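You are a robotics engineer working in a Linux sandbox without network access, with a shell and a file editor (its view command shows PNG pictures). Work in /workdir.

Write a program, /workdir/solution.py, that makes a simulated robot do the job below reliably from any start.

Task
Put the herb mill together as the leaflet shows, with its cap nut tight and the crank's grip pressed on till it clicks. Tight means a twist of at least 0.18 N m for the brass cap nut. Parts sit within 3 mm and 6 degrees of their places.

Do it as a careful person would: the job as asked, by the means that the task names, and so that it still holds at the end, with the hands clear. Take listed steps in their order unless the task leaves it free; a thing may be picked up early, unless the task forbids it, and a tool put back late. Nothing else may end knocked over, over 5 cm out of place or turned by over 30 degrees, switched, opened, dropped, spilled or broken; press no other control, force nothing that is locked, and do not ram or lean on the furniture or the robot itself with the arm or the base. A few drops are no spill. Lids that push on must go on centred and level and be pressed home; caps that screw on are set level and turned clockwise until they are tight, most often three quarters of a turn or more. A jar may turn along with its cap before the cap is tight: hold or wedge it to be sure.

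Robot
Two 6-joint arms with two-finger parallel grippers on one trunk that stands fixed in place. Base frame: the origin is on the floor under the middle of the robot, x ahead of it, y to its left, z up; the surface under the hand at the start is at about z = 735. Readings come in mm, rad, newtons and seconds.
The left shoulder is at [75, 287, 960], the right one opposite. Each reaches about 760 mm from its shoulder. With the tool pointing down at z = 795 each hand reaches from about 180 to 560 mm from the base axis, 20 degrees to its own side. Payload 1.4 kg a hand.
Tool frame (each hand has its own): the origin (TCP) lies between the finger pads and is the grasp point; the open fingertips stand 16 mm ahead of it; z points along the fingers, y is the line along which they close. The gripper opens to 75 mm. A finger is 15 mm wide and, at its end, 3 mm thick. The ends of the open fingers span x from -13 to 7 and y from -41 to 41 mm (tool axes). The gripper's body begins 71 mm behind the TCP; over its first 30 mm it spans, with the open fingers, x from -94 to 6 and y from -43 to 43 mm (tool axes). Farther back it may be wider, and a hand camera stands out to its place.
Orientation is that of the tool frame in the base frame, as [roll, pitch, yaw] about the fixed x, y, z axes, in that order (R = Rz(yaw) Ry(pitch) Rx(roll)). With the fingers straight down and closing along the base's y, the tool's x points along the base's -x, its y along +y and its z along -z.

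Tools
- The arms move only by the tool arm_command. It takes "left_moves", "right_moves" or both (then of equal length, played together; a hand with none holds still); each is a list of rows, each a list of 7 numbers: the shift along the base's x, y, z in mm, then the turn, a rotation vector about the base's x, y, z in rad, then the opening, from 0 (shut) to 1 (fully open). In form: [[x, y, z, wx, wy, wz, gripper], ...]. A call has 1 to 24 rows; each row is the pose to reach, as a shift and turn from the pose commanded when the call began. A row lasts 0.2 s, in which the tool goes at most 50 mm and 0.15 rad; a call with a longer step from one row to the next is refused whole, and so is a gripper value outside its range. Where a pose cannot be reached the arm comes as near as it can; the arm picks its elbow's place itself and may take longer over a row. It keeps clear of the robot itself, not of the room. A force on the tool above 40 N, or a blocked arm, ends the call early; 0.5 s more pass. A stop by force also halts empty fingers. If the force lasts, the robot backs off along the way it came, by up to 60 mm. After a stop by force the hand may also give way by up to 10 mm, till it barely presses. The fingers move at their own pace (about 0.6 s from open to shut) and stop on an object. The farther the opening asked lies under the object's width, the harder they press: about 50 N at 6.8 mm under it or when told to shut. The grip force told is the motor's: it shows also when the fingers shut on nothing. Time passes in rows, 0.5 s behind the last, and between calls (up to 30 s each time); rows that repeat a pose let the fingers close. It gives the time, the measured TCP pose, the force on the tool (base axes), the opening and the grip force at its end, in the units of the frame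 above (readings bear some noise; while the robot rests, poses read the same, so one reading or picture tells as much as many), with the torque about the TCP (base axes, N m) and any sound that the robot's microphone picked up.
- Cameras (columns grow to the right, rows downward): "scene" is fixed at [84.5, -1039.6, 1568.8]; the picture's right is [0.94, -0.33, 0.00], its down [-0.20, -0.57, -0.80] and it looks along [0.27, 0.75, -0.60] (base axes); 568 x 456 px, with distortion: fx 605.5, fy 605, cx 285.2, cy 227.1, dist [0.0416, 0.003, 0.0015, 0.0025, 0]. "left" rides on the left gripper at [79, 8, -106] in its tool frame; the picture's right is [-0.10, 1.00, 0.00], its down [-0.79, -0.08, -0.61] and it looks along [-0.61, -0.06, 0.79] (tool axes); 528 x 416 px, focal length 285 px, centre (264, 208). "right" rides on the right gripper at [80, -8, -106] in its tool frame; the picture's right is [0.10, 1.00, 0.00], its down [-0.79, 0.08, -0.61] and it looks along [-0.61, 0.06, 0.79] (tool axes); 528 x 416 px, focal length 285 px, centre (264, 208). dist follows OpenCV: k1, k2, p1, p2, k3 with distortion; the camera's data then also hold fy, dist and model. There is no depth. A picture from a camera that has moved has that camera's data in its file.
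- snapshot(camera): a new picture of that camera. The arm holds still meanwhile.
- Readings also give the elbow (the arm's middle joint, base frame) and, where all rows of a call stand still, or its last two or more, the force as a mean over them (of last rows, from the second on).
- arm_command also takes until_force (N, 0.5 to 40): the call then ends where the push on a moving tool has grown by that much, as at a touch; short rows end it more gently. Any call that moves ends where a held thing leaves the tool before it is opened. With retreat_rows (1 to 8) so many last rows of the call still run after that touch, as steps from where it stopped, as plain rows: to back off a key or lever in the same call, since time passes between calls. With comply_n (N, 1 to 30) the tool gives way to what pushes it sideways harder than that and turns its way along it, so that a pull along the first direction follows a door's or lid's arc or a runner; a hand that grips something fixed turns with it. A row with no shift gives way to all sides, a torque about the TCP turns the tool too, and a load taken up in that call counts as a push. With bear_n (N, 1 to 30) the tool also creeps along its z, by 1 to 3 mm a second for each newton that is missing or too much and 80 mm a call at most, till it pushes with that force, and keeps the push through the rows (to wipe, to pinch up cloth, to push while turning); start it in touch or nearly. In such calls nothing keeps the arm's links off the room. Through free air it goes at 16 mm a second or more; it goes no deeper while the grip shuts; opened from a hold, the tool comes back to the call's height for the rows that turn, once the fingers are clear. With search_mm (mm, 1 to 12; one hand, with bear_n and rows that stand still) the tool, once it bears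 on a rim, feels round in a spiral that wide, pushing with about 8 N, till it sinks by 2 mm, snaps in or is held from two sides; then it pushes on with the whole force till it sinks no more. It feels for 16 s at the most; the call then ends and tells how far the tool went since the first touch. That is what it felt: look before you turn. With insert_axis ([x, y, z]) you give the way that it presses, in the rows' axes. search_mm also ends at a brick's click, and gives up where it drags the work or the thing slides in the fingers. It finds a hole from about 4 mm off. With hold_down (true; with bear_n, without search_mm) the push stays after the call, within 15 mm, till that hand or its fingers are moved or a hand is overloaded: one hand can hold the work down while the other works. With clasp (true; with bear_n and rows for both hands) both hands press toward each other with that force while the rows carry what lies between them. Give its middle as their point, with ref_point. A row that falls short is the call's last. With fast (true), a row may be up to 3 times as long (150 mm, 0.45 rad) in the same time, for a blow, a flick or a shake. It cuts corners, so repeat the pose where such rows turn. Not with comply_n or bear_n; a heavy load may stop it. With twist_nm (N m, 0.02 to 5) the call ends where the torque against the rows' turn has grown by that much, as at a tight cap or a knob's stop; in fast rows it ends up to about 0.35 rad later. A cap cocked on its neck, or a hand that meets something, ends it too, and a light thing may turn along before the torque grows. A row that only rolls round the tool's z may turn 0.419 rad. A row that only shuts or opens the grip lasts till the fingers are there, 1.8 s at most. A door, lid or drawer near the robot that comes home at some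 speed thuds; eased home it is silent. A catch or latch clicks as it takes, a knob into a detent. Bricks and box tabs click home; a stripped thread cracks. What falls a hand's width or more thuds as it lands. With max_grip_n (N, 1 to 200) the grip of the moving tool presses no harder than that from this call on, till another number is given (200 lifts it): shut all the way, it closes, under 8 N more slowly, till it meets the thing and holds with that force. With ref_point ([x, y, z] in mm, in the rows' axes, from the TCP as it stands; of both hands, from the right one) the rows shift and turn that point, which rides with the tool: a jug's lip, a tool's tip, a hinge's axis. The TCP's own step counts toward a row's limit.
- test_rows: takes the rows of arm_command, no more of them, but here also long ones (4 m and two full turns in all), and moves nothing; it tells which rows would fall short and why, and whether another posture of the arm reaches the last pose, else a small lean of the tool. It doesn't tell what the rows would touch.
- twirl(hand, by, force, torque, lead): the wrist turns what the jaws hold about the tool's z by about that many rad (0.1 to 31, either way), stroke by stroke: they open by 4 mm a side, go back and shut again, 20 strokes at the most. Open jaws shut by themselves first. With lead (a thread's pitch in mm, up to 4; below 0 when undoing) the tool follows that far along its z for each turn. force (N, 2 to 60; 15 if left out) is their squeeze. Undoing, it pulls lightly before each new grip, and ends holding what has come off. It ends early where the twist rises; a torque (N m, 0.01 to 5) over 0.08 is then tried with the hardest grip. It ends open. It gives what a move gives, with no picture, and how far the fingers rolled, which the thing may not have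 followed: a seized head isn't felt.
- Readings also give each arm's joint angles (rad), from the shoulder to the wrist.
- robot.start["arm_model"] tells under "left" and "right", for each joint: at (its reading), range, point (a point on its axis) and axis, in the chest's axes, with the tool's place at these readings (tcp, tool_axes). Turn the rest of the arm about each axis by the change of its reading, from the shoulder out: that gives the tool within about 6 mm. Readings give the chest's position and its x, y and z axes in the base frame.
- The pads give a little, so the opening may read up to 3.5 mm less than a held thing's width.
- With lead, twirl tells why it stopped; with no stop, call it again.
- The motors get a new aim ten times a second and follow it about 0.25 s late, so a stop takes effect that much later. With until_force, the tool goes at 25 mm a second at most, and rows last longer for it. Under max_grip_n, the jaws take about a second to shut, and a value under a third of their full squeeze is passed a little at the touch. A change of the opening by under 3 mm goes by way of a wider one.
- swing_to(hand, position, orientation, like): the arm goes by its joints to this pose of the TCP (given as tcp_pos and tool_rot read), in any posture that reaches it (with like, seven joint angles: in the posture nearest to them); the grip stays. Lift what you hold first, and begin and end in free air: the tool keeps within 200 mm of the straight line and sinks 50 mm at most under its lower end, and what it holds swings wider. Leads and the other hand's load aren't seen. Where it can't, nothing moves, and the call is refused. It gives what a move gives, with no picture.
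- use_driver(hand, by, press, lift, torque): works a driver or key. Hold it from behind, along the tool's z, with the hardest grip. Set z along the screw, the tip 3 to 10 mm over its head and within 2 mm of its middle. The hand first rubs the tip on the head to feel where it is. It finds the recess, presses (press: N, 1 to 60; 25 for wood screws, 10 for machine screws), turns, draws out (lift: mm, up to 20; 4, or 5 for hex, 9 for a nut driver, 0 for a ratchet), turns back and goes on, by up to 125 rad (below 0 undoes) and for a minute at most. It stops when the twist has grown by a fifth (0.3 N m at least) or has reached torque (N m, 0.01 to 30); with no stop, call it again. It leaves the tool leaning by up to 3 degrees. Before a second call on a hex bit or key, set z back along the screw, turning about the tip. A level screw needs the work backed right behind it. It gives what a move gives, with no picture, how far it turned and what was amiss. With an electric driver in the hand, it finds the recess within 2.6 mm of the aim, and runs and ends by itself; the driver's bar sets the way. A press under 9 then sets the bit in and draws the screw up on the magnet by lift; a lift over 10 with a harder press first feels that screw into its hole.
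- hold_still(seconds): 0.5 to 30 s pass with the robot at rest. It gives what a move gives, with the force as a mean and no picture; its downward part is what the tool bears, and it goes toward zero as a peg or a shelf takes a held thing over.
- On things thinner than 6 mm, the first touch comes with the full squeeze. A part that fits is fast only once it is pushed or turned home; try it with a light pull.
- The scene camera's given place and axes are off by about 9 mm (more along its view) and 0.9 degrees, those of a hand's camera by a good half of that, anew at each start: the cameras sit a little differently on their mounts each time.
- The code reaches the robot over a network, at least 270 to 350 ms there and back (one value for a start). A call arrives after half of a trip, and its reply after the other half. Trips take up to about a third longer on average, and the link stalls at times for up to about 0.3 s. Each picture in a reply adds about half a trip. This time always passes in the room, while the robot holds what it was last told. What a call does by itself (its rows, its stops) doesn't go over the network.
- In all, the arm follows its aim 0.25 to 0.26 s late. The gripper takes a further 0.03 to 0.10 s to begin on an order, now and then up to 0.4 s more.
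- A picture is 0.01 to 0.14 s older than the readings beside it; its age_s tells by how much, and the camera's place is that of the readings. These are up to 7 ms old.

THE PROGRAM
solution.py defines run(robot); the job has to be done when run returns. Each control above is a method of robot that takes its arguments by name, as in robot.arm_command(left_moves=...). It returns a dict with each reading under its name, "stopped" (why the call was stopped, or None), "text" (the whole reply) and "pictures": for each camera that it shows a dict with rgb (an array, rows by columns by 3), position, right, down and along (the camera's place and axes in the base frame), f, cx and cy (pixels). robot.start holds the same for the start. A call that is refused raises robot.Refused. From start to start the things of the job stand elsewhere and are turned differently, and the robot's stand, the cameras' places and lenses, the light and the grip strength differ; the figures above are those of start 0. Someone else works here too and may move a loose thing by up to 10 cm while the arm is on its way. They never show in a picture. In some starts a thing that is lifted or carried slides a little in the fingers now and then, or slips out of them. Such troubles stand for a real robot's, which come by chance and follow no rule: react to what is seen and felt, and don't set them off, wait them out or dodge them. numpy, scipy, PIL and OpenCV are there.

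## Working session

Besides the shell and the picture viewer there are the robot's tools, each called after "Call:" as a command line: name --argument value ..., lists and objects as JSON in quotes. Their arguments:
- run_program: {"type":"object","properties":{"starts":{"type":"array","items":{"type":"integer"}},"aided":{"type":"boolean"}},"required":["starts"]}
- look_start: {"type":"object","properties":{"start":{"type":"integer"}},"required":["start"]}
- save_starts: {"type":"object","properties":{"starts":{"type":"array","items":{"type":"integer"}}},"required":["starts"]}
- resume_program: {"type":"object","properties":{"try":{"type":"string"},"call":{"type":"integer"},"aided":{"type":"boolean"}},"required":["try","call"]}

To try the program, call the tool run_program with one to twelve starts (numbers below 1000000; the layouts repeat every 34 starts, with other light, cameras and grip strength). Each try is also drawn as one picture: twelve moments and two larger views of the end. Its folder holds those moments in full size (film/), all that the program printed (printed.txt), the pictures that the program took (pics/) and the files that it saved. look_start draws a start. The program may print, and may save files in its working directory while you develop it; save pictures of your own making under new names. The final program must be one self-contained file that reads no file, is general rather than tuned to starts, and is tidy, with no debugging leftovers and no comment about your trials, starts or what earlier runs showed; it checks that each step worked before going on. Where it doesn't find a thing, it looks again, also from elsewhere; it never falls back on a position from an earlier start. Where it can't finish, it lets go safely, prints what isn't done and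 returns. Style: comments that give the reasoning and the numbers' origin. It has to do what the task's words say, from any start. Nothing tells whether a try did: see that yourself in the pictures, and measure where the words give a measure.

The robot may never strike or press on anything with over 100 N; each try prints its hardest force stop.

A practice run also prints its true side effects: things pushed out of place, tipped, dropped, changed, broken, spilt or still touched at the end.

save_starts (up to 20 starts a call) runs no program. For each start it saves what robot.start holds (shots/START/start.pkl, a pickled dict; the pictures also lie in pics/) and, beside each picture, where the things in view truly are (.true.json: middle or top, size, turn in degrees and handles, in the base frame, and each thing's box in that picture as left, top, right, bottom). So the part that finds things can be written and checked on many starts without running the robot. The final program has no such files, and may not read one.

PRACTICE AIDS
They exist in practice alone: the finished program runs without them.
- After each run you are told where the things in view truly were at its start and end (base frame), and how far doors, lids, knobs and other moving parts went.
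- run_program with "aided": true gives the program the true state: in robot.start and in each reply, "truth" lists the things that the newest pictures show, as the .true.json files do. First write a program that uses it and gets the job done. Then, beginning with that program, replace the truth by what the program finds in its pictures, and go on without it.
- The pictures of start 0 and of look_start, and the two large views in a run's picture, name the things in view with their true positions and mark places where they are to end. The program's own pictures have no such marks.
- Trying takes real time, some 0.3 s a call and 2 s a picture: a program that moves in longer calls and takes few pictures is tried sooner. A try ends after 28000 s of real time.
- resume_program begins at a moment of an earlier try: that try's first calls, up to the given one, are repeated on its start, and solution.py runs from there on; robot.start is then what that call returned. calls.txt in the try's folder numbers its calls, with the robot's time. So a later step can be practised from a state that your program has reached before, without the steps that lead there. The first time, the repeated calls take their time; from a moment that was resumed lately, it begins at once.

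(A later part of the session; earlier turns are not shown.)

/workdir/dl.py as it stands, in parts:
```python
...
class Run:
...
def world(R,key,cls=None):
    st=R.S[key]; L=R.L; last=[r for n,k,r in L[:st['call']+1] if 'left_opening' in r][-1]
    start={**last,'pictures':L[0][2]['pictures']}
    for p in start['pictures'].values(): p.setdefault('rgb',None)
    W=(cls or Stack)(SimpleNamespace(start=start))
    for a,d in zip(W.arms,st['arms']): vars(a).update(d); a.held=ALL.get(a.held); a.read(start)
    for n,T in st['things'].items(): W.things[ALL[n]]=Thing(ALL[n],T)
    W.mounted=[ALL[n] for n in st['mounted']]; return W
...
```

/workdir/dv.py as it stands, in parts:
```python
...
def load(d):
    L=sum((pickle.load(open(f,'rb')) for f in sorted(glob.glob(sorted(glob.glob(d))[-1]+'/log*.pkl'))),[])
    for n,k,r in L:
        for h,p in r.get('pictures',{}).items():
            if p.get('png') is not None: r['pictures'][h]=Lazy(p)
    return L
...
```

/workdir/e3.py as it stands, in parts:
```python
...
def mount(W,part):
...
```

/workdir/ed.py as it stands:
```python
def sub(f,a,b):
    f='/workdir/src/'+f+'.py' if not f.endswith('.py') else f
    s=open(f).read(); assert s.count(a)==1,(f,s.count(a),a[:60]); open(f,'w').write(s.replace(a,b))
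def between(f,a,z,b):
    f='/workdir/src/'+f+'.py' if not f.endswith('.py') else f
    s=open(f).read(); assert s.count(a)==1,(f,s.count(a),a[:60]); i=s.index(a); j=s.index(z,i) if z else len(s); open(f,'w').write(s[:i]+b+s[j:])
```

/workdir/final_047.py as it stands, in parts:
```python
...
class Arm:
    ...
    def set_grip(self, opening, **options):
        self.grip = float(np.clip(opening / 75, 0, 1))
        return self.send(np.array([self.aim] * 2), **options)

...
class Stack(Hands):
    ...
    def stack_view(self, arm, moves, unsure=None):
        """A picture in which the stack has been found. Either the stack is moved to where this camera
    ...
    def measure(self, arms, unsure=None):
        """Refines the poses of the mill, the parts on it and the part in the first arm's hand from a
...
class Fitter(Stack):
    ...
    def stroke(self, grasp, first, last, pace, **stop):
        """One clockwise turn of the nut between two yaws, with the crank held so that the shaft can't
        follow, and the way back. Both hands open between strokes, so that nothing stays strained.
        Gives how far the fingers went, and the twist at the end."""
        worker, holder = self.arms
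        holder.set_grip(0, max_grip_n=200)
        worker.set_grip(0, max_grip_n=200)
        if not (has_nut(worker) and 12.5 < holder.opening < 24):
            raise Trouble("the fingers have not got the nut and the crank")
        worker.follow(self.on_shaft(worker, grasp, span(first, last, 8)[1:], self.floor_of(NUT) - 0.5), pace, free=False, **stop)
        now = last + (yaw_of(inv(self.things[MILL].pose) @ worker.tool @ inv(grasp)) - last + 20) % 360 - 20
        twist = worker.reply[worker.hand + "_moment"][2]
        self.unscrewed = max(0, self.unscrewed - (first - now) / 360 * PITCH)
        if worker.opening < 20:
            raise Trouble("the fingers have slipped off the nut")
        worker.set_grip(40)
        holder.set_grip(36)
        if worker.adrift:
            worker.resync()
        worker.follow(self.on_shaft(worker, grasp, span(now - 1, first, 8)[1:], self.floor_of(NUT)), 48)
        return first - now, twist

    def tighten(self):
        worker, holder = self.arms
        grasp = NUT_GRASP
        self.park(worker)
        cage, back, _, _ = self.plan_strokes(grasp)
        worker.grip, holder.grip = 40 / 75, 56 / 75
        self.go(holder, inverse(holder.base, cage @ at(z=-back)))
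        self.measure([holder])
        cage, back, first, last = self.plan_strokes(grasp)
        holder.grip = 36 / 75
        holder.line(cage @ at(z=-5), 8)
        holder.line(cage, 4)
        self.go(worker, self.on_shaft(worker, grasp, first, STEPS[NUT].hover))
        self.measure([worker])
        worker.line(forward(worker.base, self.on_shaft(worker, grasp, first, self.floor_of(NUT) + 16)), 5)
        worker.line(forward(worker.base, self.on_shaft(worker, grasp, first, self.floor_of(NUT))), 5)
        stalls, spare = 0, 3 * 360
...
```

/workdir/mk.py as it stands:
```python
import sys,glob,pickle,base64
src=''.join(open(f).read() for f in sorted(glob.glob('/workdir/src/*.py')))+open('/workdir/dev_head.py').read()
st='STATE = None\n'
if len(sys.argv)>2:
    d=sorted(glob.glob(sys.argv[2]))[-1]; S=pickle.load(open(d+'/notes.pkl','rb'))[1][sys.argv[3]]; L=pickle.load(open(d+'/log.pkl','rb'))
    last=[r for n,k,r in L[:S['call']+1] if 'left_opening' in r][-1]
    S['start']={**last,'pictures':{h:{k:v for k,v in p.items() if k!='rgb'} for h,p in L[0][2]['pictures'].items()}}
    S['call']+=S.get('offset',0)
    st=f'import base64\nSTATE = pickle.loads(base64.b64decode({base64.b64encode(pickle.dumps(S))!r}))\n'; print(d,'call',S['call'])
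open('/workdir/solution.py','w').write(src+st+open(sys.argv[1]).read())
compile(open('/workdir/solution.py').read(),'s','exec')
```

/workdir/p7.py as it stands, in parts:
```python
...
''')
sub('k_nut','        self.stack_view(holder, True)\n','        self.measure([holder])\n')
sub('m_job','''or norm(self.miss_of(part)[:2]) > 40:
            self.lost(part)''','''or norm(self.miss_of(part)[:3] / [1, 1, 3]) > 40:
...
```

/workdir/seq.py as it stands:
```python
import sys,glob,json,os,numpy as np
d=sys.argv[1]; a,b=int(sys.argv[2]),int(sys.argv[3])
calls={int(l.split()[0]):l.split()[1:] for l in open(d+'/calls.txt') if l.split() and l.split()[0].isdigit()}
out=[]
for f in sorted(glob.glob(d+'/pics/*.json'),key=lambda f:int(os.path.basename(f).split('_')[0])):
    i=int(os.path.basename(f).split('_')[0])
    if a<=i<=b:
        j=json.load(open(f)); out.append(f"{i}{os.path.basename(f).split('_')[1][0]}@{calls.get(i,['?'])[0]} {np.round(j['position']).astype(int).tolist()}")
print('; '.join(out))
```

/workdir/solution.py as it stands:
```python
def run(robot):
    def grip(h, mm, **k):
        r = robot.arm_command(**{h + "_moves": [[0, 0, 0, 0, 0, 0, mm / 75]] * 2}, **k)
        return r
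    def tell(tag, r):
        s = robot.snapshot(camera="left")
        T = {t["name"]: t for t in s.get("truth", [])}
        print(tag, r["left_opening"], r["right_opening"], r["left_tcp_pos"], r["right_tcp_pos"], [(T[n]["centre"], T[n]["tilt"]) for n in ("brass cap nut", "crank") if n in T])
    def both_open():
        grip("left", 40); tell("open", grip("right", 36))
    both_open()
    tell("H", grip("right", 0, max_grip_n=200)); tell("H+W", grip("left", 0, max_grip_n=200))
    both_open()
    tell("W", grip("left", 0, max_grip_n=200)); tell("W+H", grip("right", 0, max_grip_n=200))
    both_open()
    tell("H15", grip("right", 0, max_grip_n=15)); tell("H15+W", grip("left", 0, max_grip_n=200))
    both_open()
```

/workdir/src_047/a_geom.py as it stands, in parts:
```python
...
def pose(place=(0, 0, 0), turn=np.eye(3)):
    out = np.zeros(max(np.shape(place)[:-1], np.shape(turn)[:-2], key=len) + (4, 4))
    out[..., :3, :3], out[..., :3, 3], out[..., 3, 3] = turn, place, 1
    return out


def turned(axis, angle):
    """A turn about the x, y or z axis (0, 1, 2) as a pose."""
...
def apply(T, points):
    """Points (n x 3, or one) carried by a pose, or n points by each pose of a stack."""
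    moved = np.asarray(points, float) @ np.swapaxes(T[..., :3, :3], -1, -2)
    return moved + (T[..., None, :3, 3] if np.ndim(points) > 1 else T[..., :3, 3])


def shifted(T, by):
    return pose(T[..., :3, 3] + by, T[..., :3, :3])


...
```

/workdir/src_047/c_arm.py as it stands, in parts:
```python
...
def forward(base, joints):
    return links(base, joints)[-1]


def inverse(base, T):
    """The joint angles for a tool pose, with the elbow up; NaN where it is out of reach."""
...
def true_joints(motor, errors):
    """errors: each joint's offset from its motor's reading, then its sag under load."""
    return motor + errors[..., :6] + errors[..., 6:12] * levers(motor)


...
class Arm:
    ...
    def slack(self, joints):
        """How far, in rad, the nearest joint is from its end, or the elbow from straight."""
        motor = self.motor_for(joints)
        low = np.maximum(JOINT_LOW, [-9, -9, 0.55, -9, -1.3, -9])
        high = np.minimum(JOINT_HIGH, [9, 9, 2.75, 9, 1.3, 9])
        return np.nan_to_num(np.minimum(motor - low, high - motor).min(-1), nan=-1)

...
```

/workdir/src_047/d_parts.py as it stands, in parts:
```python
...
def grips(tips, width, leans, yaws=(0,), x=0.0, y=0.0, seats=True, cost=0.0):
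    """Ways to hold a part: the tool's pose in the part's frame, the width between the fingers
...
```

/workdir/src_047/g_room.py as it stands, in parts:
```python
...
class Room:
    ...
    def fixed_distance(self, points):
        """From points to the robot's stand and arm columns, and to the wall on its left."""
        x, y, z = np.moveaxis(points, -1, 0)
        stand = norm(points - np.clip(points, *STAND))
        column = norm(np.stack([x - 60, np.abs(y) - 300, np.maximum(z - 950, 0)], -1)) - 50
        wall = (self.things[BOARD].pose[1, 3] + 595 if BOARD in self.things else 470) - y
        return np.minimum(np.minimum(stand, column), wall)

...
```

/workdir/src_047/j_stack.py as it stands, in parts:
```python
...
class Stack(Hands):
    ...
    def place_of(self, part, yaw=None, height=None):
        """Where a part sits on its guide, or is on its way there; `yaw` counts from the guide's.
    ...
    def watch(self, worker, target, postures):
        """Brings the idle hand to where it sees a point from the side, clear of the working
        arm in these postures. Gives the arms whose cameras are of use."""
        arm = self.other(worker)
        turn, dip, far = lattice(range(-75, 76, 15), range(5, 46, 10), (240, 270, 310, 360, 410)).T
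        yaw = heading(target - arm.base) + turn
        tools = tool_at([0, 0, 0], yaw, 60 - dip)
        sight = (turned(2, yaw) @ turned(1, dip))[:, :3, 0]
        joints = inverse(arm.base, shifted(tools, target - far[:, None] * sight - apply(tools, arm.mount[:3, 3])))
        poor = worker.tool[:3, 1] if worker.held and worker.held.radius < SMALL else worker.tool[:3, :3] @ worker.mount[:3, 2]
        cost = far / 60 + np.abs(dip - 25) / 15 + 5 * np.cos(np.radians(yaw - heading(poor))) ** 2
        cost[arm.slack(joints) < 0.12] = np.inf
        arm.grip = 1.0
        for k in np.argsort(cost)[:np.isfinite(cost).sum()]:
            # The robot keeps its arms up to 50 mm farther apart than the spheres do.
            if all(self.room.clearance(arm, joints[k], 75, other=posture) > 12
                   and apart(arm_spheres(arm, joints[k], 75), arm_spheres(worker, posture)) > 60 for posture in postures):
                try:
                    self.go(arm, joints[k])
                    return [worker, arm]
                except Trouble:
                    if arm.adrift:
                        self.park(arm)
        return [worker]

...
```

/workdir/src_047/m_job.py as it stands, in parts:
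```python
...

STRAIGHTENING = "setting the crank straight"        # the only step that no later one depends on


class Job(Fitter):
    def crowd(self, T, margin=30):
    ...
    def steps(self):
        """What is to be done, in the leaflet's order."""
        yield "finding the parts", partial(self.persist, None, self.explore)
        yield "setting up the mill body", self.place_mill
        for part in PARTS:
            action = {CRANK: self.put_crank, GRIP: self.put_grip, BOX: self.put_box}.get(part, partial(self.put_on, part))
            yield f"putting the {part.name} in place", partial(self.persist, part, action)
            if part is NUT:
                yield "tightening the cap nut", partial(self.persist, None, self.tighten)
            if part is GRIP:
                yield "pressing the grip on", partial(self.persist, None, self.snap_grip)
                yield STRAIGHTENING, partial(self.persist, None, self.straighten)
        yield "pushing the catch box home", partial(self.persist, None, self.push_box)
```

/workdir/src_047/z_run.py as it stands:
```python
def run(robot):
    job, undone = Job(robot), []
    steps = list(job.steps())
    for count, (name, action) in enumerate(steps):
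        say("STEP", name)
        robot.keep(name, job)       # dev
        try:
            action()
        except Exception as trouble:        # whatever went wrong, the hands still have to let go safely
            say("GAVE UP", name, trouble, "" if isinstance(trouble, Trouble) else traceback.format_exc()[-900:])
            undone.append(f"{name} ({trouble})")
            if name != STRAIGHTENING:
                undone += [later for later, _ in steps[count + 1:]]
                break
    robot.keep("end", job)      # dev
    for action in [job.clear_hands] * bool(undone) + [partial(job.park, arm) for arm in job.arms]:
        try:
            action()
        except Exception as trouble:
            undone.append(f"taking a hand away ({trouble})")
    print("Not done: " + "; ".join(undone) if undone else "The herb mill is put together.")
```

```bash
cd /workdir; cp final_047.py solution.py; cat > p10.py <<'EOF'
from ed import *
sub('k_nut','''        holder.set_grip(0, max_grip_n=200)
        worker.set_grip(0, max_grip_n=200)
''','''        # The crank tapers, so the fingers would squeeze it away, and tip the shaft, unless the nut is held first.
        worker.set_grip(0, max_grip_n=200)
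        holder.set_grip(0, max_grip_n=200)
''')
sub('k_nut','''        self.measure([holder])
''','''        self.stack_view(holder, True)
''')
EOF
python3 p10.py; python3 seq.py runs/047_start119 1010 1330
```

```text
1014l@2315.6 [342, 154, 1061]; 1015r@2319.5 [238, -80, 959]; 1018r@2325.3 [421, -256, 948]; 1020r@2334.7 [424, -250, 914]; 1022r@2336.1 [423, -248, 883]; 1029r@2354.3 [426, -247, 879]; 1032r@2365.1 [427, -247, 901]; 1034r@2369.9 [406, -82, 907]; 1043l@2390.1 [324, -46, 892]; 1045l@2399.3 [360, -54, 872]; 1047l@2403.8 [361, -56, 838]; 1062l@2438.9 [360, -56, 835]; 1065l@2444.9 [360, -55, 856]; 1068l@2454.1 [286, 326, 872]; 1070l@2456.9 [285, 326, 871]; 1071r@2461.4 [14, 49, 939]; 1073l@2464.5 [288, 320, 862]; 1074r@2464.9 [14, 49, 939]; 1076l@2470.9 [289, 319, 853]; 1077r@2473.8 [14, 49, 939]; 1081l@2484.4 [292, 302, 856]; 1082r@2487.0 [14, 50, 939]; 1086l@2493.9 [250, 282, 868]; 1087r@2497.0 [13, 50, 939]; 1089l@2499.7 [250, 282, 857]; 1090r@2501.9 [13, 50, 939]; 1094l@2510.5 [261, 270, 862]; 1095r@2510.9 [13, 51, 939]; 1099l@2518.8 [287, 306, 871]; 1100r@2523.4 [13, 51, 939]; 1102l@2525.0 [291, 308, 867]; 1103r@2529.4 [13, 51, 939]; 1108l@2541.7 [295, 292, 870]; 1109r@2546.6 [13, 51, 939]; 1113l@2556.7 [252, 281, 876]; 1114r@2557.1 [13, 51, 938]; 1116l@2562.9 [252, 278, 868]; 1117r@2565.3 [13, 51, 938]; 1121l@2575.5 [263, 263, 873]; 1122r@2580.3 [13, 52, 938]; 1127l@2591.2 [328, 445, 884]; 1136l@2619.7 [195, 491, 957]; 1138l@2621.1 [168, 240, 952]; 1140l@2626.0 [225, 114, 909]; 1142l@2631.6 [341, 202, 926]; 1144l@2638.3 [376, 298, 975]; 1147l@2644.2 [307, 493, 895]; 1149l@2648.6 [326, 458, 872]; 1151l@2652.2 [330, 461, 841]; 1154l@2659.2 [326, 460, 834]; 1157l@2665.7 [326, 459, 857]; 1159l@2673.3 [285, 321, 872]; 1162l@2676.8 [285, 321, 872]; 1163r@2679.7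 [18, 44, 938]; 1165l@2685.0 [288, 320, 864]; 1166r@2685.3 [18, 44, 938]; 1168l@2688.9 [289, 319, 855]; 1169r@2697.9 [18, 44, 938]; 1173l@2702.9 [291, 300, 858]; 1174r@2706.1 [18, 45, 938]; 1178l@2715.2 [250, 280, 869]; 1179r@2718.4 [18, 46, 938]; 1181l@2721.7 [249, 280, 861]; 1182r@2723.6 [17, 46, 938]; 1186l@2729.5 [260, 266, 865]; 1187r@2734.4 [17, 46, 938]; 1191l@2740.8 [284, 306, 875]; 1192r@2742.1 [17, 46, 938]; 1194l@2747.4 [291, 309, 869]; 1195r@2748.6 [17, 46, 938]; 1199l@2760.2 [296, 289, 873]; 1200r@2761.7 [17, 47, 938]; 1204l@2773.1 [253, 280, 876]; 1205r@2774.6 [17, 47, 938]; 1207l@2777.6 [253, 280, 869]; 1208r@2778.9 [17, 47, 938]; 1212l@2797.1 [264, 263, 874]; 1213r@2799.1 [17, 47, 937]; 1219l@2814.4 [327, 444, 884]; 1228l@? [187, 365, 992]; 1230l@? [322, 340, 1059]; 1232l@? [284, 292, 1045]; 1234l@? [385, 334, 978]; 1236l@? [396, 406, 968]; 1239l@? [309, 490, 897]; 1241l@? [325, 458, 871]; 1243l@? [326, 460, 840]; 1249l@? [324, 461, 832]; 1252l@? [321, 459, 857]; 1254l@? [284, 320, 871]; 1256l@? [283, 320, 871]; 1257r@? [20, 43, 942]; 1259l@? [283, 320, 860]; 1260r@? [19, 43, 942]; 1262l@? [284, 318, 854]; 1263r@? [19, 43, 942]; 1267l@? [293, 296, 853]; 1268r@? [19, 43, 941]; 1270l@? [287, 272, 850]; 1271r@? [19, 43, 941]; 1275l@? [287, 271, 885]; 1276r@? [19, 43, 941]; 1292l@? [245, 335, 907]; 1293r@? [136, -51, 904]
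```

```bash
cd /workdir; python3 - <<'EOF'
import cv2,numpy as np
d='runs/047_start119'; ims=[]
for s in '1076l 1081l 1089l 1094l 1077r 1082r 1090r 1095r 1262l 1267l 1263r 1268r'.split():
    im=cv2.imread(f"{d}/pics/{int(s[:-1]):03d}_{'left' if s[-1]=='l' else 'right'}.png")[::-1,::-1]
    im=im[90:400,110:420] if s[-1]=='l' else im[130:290,184:344]
    im=cv2.resize(np.ascontiguousarray(im),(400,400),interpolation=cv2.INTER_CUBIC); im=(255*(im/255.)**0.65).astype(np.uint8)
    cv2.putText(im,s,(5,20),0,0.7,(0,255,255),2); ims.append(im)
cv2.imwrite('v/a.png',np.vstack([np.hstack(ims[i:i+4]) for i in range(0,12,4)]))
EOF
```

```text
(no output)
```

View /workdir/v/a.png

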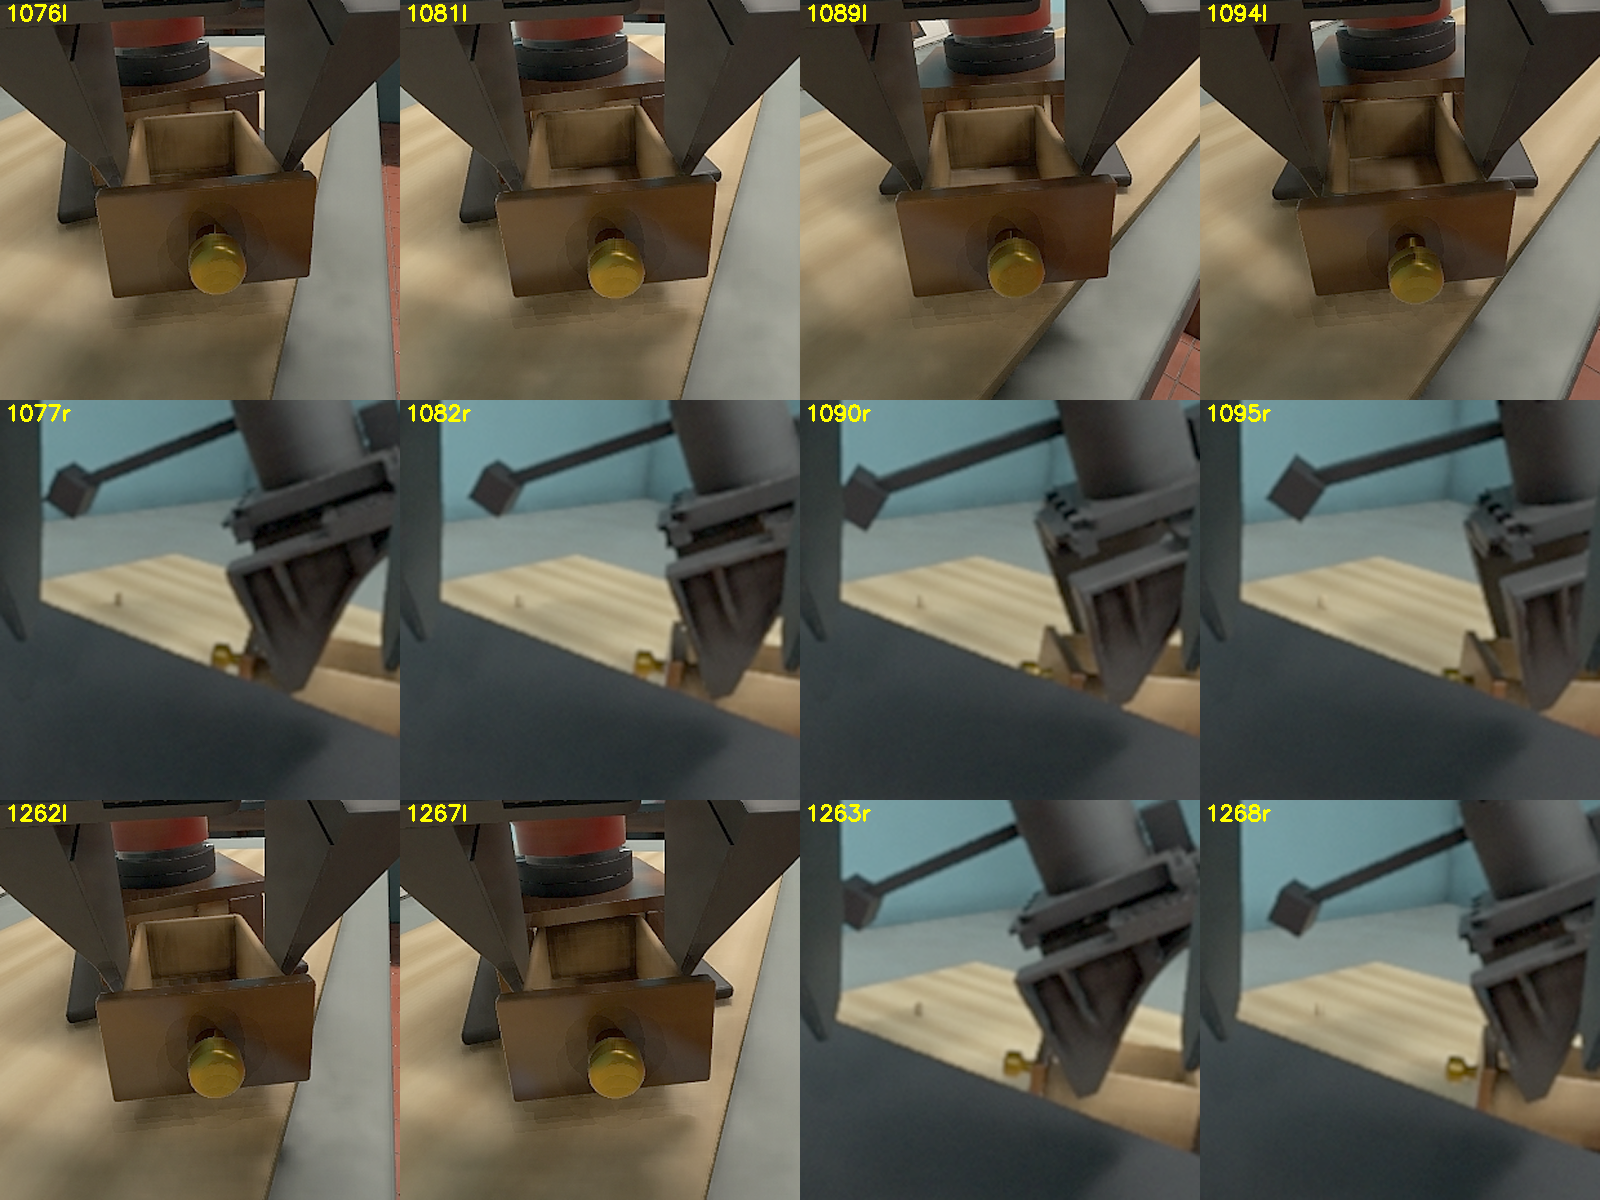

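```bash
cd /workdir; sed -n '1,100p' src/g_room.py; diff src_046/j_stack.py src/j_stack.py | grep -A3 -B3 "far = "
```

```text
# ---------------------------------------------------------------------------
# The room: what stands where, and how the arms get past it.
# ---------------------------------------------------------------------------

@cache
def hand_spheres(opening):
    """Spheres (x, y, z, radius) in the tool frame that cover a hand. The fingertips are bare
    points; farther back the radius adds room for what isn't known exactly."""
    spheres = []
    for piece, step, radius in zip(finger_pieces(opening), (5, 7, 12) * 2, (0, 2, 5) * 2):
        for a, b in ((0, 2), (1, 3)):
            for left, right in span(piece[[a, b]], piece[[a + 4, b + 4]], step * 1.4):
                spheres += [(*point, radius) for point in span(left, right, step)]
    spheres += [(x, y, -78, 14) for x in span(-88, 0, 15) for y in span(-40, 40, 15)]
    spheres += [(-44, 0, z, 52) for z in (-115, -145)] + [(*point, 16) for point in span((0, 0, -115), (80, 0, -115), 20)]
    return np.array(spheres + [(86, 0, -112, 30)])


def arm_spheres(arm, joints, opening=None, load=None):
    """Centres and radii of spheres that cover an arm, its hand and a load (points in the tool frame)."""
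    shoulder, elbow, _, wrist, tool = links(arm.base, joints)
    hand = hand_spheres(round(max(arm.opening, 75 * arm.grip) if opening is None else opening))
    if load is not None:
        hand = np.vstack([hand, np.c_[load, np.zeros(len(load))]])
    centres = [apply(shoulder, span((0, 0, 130), (0, 0, UPPER_ARM), 70)), apply(elbow, span((-60, 0, 0), (-60, 0, 245), 50)),
               apply(wrist, [(0, 0, 0), (-60, 0, 0)]), apply(tool, hand[:, :3])]
    return np.concatenate(centres, -2), np.r_[np.full(11, 50.0), hand[:, 3]]


def load_of(arm):
    """Points all over the held part, in the tool frame. Under a heavy one the arm sags unevenly."""
    if arm.held:
        points = thinned(arm.held.skin, arm.held.radius / 5)
        return apply(arm.hold, np.vstack([points, points - arm.load * UP]) if arm.load else points)


class Room:
    def __init__(self, arms):
        self.arms, self.things = arms, {}
        self.reserved = []      # where the mill is to stand
        self.daring = 0.0       # mm of the spheres' margin that are given up, where there is no other way

    def ground(self, points):
        """The height of the table or board under points."""
        if BOARD not in self.things:
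            return np.full(points.shape[:-1], BOARD_TOP)
        back = inv(self.things[BOARD].pose)
        x, y = (points @ back[k, :3] + back[k, 3] for k in (0, 1))
        heights = (height * ((x > x0) & (x < x1) & (y > y0) & (y < y1)) for x0, x1, y0, y1, height in BOARD_BLOCKS)
        return TABLE + reduce(np.maximum, heights)

    def rested(self, part, T):
        """The pose in which a part comes to rest when it is let down from T: it tips for as
        long as its weight sinks."""
        centre, turn = apply(T, part.balance), T[:3, :3]
        ways = np.vstack([np.zeros(3), turned(2, np.arange(0, 360, 30))[:, :3, 0]])
        for step in np.radians([3, 1, 0.3]):
            for _ in range(40):
                turns = rodrigues(step * ways) @ turn
                skin = centre + (part.skin - part.balance) @ np.swapaxes(turns, 1, 2)
                skin = skin[:, skin[0, :, 2] < skin[0, :, 2].min() + 28]       # nothing higher can touch
                lift = (self.ground(skin) - skin[..., 2]).max(1)
                best = (lift + 0.05 * step * ways.any(1)).argmin()
                turn = turns[best]
                if not best:
                    break
        return pose(centre + lift[best] * UP, turn) @ pose(-part.balance)

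    def height(self, part, T):
        """How far a part is above the ground."""
        skin = apply(T, part.skin)
        return (skin[:, 2] - self.ground(skin)).min()

    def is_flat(self, part, T):
        """Is the ground level under a part and 4 mm around it?"""
        skin = apply(T, part.skin)[:, None] + 4 * turned(2, [0, 90, 180, 270])[:, :3, 0]
        return np.ptp(self.ground(skin)) < 1

    def distance(self, points, parts, reach):
        """From points to the nearest of these parts, or `reach` if that is less."""
        flat = points.reshape(-1, 3)
        nearest = np.full(len(flat), float(reach))
        for part in parts:
            local = apply(inv(self.things[part].pose), flat)
            near = ((local > part.shape.bounds[0] - reach) & (local < part.shape.bounds[1] + reach)).all(1)
            if near.any():
                nearest[near] = np.minimum(nearest[near], part.shape.distance(local[near]))
        return nearest.reshape(points.shape[:-1])

    def fixed_distance(self, points):
        """From points to the robot's stand and arm columns, and to the wall on its left."""
        x, y, z = np.moveaxis(points, -1, 0)
        stand = norm(points - np.clip(points, *STAND))
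        column = norm(np.stack([x - 60, np.abs(y) - 300, np.maximum(z - 950, 0)], -1)) - 50
        wall = (self.things[BOARD].pose[1, 3] + 595 if BOARD in self.things else 470) - y
        return np.minimum(np.minimum(stand, column), wall)

    def clearance(self, arm, joints, opening=None, load=None, snug=(), skip=(), other=None):
        """The least room around an arm, for each of a stack of joint angles. Toward the ground and
        the `snug` parts, whose places the camera will tell exactly, each mm counts as 4."""
---
>                     fit = self.match(view, part, T, spread(1.2, 1.0, 0.5 if part is MILL else 1 + STEPS[part].tilt, 2), 4)
136c153
<         turn, dip, far = np.array(list(itertools.product(range(-75, 76, 15), (15, 25, 35, 45), (240, 270, 310, 360)))).T
---
>         turn, dip, far = lattice(range(-75, 76, 15), range(5, 46, 10), (240, 270, 310, 360, 410)).T
226c243,246
<                 arm.line(goal(max(gate, self.height_of(arm)) + (4 if part is NUT else 8)) @ inv(arm.hold), 4, free=False)
---
```

```bash
cd /workdir; export OPENBLAS_NUM_THREADS=1; grep -n "^STAND" -B1 -A2 src/*.py; cat > p11.py <<'EOF'
from ed import *
sub('j_stack','''        joints = inverse(arm.base, shifted(tools, target - far[:, None] * sight - apply(tools, arm.mount[:3, 3])))
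''','''        eyes = target - far[:, None] * sight
        joints = inverse(arm.base, shifted(tools, eyes - apply(tools, arm.mount[:3, 3])))
''')
sub('j_stack','''        cost[arm.slack(joints) < 0.12] = np.inf
''','''        # The robot's own stand must hide neither the point nor the 20 mm below it.
        rays = eyes + np.linspace(0, 1, 30)[:, None, None] * (target - 20 * UP - eyes)
        cost[(arm.slack(joints) < 0.12) | (self.room.fixed_distance(rays).min(0) < 1)] = np.inf
''')
sub('m_job','''STRAIGHTENING = "setting the crank straight"        # the only step that no later one depends on


''','')
sub('m_job','''                yield STRAIGHTENING, partial(self.persist, None, self.straighten)
        yield "pushing the catch box home", partial(self.persist, None, self.push_box)
''','''        yield "pushing the catch box home", partial(self.persist, None, self.push_box)
        yield "setting the crank straight", partial(self.persist, None, self.straighten)
''')
sub('z_run','''            undone.append(f"{name} ({trouble})")
            if name != STRAIGHTENING:
                undone += [later for later, _ in steps[count + 1:]]
                break
''','''            undone = [f"{name} ({trouble})"] + [later for later, _ in steps[count + 1:]]
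            break
''')
EOF
python3 p11.py; grep -n STRAIGHT src/*.py e19.py fake.py; cat e19.py | head -30; cat > n5.py <<'EOF'
from dl import *
def say(*a): pass
class Stop(Exception): pass
for d in sorted(glob.glob('runs/046_start*'))+sorted(glob.glob('runs/045_start*')):
    R=Run(d); row=[]
    for part in (SCREEN,BOX):
        W=world(R,f'putting the {part.name} in place',Job); W.drawn=BOX_OUT
        w=W.arms[0]
        if part is BOX:
            goal=lambda h: W.things[MILL].pose @ at(3.3, -17 - 49.6, h, -9) @ turned(0, -3) @ at(y=-82.2)
            g=BOX.grips[0].tool
        else:
            goal=lambda h: W.place_of(part,90,h); g=[x for x in part.grips if x.lean==0][0].tool
        how=STEPS[part]; w.held=part; w.hold=inv(g); J=inverse(w.base,goal(how.hover)@g); w.motor=J-(true_joints(J,w.errors)-J)
        got=[]
        W.go=lambda arm,j: got.append((forward(arm.base,j)@arm.mount)[:3,3].astype(int))
        if np.isnan(J).any(): row.append('nan'); continue
        W.watch(w,goal(how.gate+10)[:3,3],[J,inverse(w.base,goal(part.seat)@g)]); row.append(got)
    print(d[-8:],W.things[MILL].pose[:2,3].astype(int),row)
EOF
python3 n5.py
```

```text
src/d_parts.py-8-BOARD_BLOCKS = [(-150, 150, -400, 400, 9), (-35, -19, 305, 321, 21), (-90, -54, -249, -237, 21), (-90, -54, -307, -295, 21)]
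src/d_parts.py:9:STAND = np.array([(-200, -452, 0), (162, 452, 862)])       # the robot's own platform, corner to corner
src/d_parts.py-10-PIN = 70.0      # from the crank's hole to its pin
src/d_parts.py-11-PADS = np.array([0.0, 0.0, 9.0])        # the middle of the finger pads, in the tool frame
final_run=run
def run(robot):
    robot=Tap(robot)
    try:
        final_run(robot)
        if TAP.truth:
            for P in PARTS: say('END',P.name,*true_miss(P)[1:])
    except Exception: say('Error',traceback.format_exc()[-900:])
    robot.save()Traceback (most recent call last):
  File "/workdir/n5.py", line 7, in <module>
    W=world(R,f'putting the {part.name} in place',Job); W.drawn=BOX_OUT
  File "/workdir/dl.py", line 58, in world
    st=R.S[key]; L=R.L; last=[r for n,k,r in L[:st['call']+1] if 'left_opening' in r][-1]
       ~~~^^^^^
KeyError: 'putting the catch box in place'
```

```bash
cd /workdir; export OPENBLAS_NUM_THREADS=1; sed -i "s/        W=world(R,f'putting/        if f'putting the {part.name} in place' not in R.S: continue\n        W=world(R,f'putting/" n5.py; python3 n5.py; python3 - <<'EOF'
import glob,json,os,numpy as np
# watcher pictures behind the stand, in the runs so far
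for d in sorted(glob.glob('/workdir/runs/04[67]_start*')):
    P=[json.load(open(f))['position'] for f in glob.glob(d+'/pics/*_[lr]*.json')]
    print(d[-12:],sorted({(round(p[0],-1),round(p[2],-1)) for p in P if p[0]<120 and p[2]<1000})[:6])
EOF
```

```text
start102 [436 206] [[array([164,  -8, 930])]]
start103 [388 115] [[array([148, -66, 918])], [array([ 59, -61, 945])]]
start107 [409 117] [[array([163, -55, 917])], [array([ 70, -53, 944])]]
start109 [438 221] [[array([170,   3, 929])], [array([228,  45, 862])]]
start111 [397 148] [[array([162, -35, 918])], [array([ 70, -31, 945])]]
start113 [430 198] [[array([193,   7, 916])], [array([139,  71, 921])]]
start114 [418 146] [[array([176, -32, 918])], [array([ 79, -29, 944])]]
start116 [397 107] [[array([153, -66, 917])], [array([ 86, -35, 946])]]
_start38 [380 120] [[array([145, -62, 918])], [array([ 67, -44, 947])]]
_start40 [396 153] [[array([162, -33, 917])], [array([ 72, -25, 945])]]
_start47 [399 150] [[array([163, -35, 918])], [array([ 72, -28, 944])]]
_start60 [388 184] [[array([163, -11, 918])], [array([ 95,  25, 944])]]
046_start102 []
046_start103 []
046_start107 []
046_start109 []
046_start111 [(60.0, 930.0), (60.0, 940.0)]
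046_start113 [(100.0, 930.0)]
046_start114 [(80.0, 920.0)]
046_start116 []
047_start117 [(-0.0, 940.0)]
047_start118 [(20.0, 940.0), (90.0, 910.0)]
047_start119 [(10.0, 940.0), (20.0, 940.0), (80.0, 980.0)]
047_start121 [(30.0, 970.0), (30.0, 980.0), (70.0, 940.0)]
047_start124 [(20.0, 930.0), (90.0, 910.0), (110.0, 960.0)]
047_start136 []
```

```bash
cd /workdir; export OPENBLAS_NUM_THREADS=1; cat > n6.py <<'EOF'
from dl import *
for d in sorted(glob.glob('runs/046_start*'))+sorted(glob.glob('runs/045_start*')):
    R=Run(d); row=[]
    for a,b in (('putting the brass screen in place','putting the ring burr in place'),('putting the catch box in place','pushing the catch box home')):
        if a not in R.S: continue
        P=[tuple(np.round(R.L[i][2]['pictures']['right']['position'],-1).astype(int).tolist()) for i in range(R.S[a]['call'],R.S[b]['call']) if R.L[i][0]=='snapshot' and R.L[i][1]['camera']=='right']
        row.append(P[-1] if P else None)
    print(d[-8:],row, [l.split('] ')[1][:50] for l in open(d+'/say.txt') if 'TROUBLE' in l and 'box' in l], sum(1 for l in open(d+'/say.txt') if '] box (' in l)//3)
EOF
python3 n6.py
```

```text
start102 [(490, -130, 920)] [] 0
start103 [(520, -190, 930), (240, -100, 860)] ['TROUBLE the catch box slipped out of the fingers \n'] 1
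start107 [(270, 130, 900), (160, -50, 920)] [] 1
start109 [(170, 20, 930), (230, 70, 860)] ['TROUBLE the catch box is not where it was \n'] 1
start111 [(260, 160, 860), (170, -30, 930)] ['TROUBLE the catch box is not all the way in \n'] 1
start113 [(100, 60, 930), (130, 80, 920)] [] 2
start114 [(450, -180, 930), (170, -20, 920)] [] 1
start116 [(520, -230, 930), (190, -60, 920)] ['TROUBLE the catch box is not where it was \n'] 3
_start38 [(490, -150, 910), (170, -40, 910)] ['TROUBLE the catch box is not all the way in \n'] 2
_start40 [(550, -150, 940), (170, -20, 920)] ['TROUBLE the catch box is not all the way in \n'] 1
_start47 [(530, -170, 920), (240, -60, 920)] [] 1
_start60 [(460, -140, 990), (190, 10, 920)] [] 1
```

```bash
cd /workdir; export OPENBLAS_NUM_THREADS=1; cat > p12.py <<'EOF'
from ed import *
sub('j_stack','''        # The robot's own stand must hide''','''        cost += 10 * ((far > 400) | (dip < 10))     # such views are a last resort
        # The robot's own stand must hide''')
EOF
python3 p12.py; python3 n5.py; python3 mk.py e19.py; (Q=1 timeout 400 python3 fake.py 17 2>&1 | tail -5)
```

```text
start102 [436 206] [[array([164,  -8, 930])]]
start103 [388 115] [[array([148, -66, 918])], [array([ 239, -115,  864])]]
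start107 [409 117] [[array([163, -55, 917])], [array([171, -65, 923])]]
start109 [438 221] [[array([170,   3, 929])], [array([228,  45, 862])]]
start111 [397 148] [[array([162, -35, 918])], [array([171, -39, 924])]]
start113 [430 198] [[array([193,   7, 916])], [array([139,  71, 921])]]
start114 [418 146] [[array([176, -32, 918])], [array([180, -40, 922])]]
start116 [397 107] [[array([153, -66, 917])], [array([186, -50, 924])]]
_start38 [380 120] [[array([145, -62, 918])], [array([168, -53, 926])]]
_start40 [396 153] [[array([162, -33, 917])], [array([174, -32, 924])]]
_start47 [399 150] [[array([163, -35, 918])], [array([255, -60, 923])]]
_start60 [388 184] [[array([163, -11, 918])], [array([196,  17, 923])]]
The cap nut is down, and has stood a twist of 0.50 N m.
The grip has clicked as it was put on.
The herb mill is put together.
## 17 calls 712 robot s 1179 cpu 42
[4 1/1] station [400. 150. 744.] -135 ['ring burr', 'red hopper']
```

```bash
cd /workdir; rm -rf src_050; cp -r src src_050; python3 strip.py solution.py; cp solution.py final_050.py; diff final_047.py final_050.py | grep -c '^[<>]'; for d in runs/047_* runs/046_*; do echo $d $(stat -c %y $d/pics/000_scene.png 2>/dev/null | cut -c12-19) $(stat -c %y $d/film.png | cut -c12-19); done; nproc
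```

```text
unused ['_', 'run']
undefined []
long []
2713 lines
24
runs/047_start117 00:00:00 00:00:00
runs/047_start118 00:00:00 00:00:00
runs/047_start119 00:00:00 00:00:00
runs/047_start121 00:00:00 00:00:00
runs/047_start124 00:00:00 00:00:00
runs/047_start136 00:00:00 00:00:00
runs/046_start102 00:00:00 00:00:00
runs/046_start103 00:00:00 00:00:00
runs/046_start107 00:00:00 00:00:00
runs/046_start109 00:00:00 00:00:00
runs/046_start111 00:00:00 00:00:00
runs/046_start113 00:00:00 00:00:00
runs/046_start114 00:00:00 00:00:00
runs/046_start116 00:00:00 00:00:00
2
```

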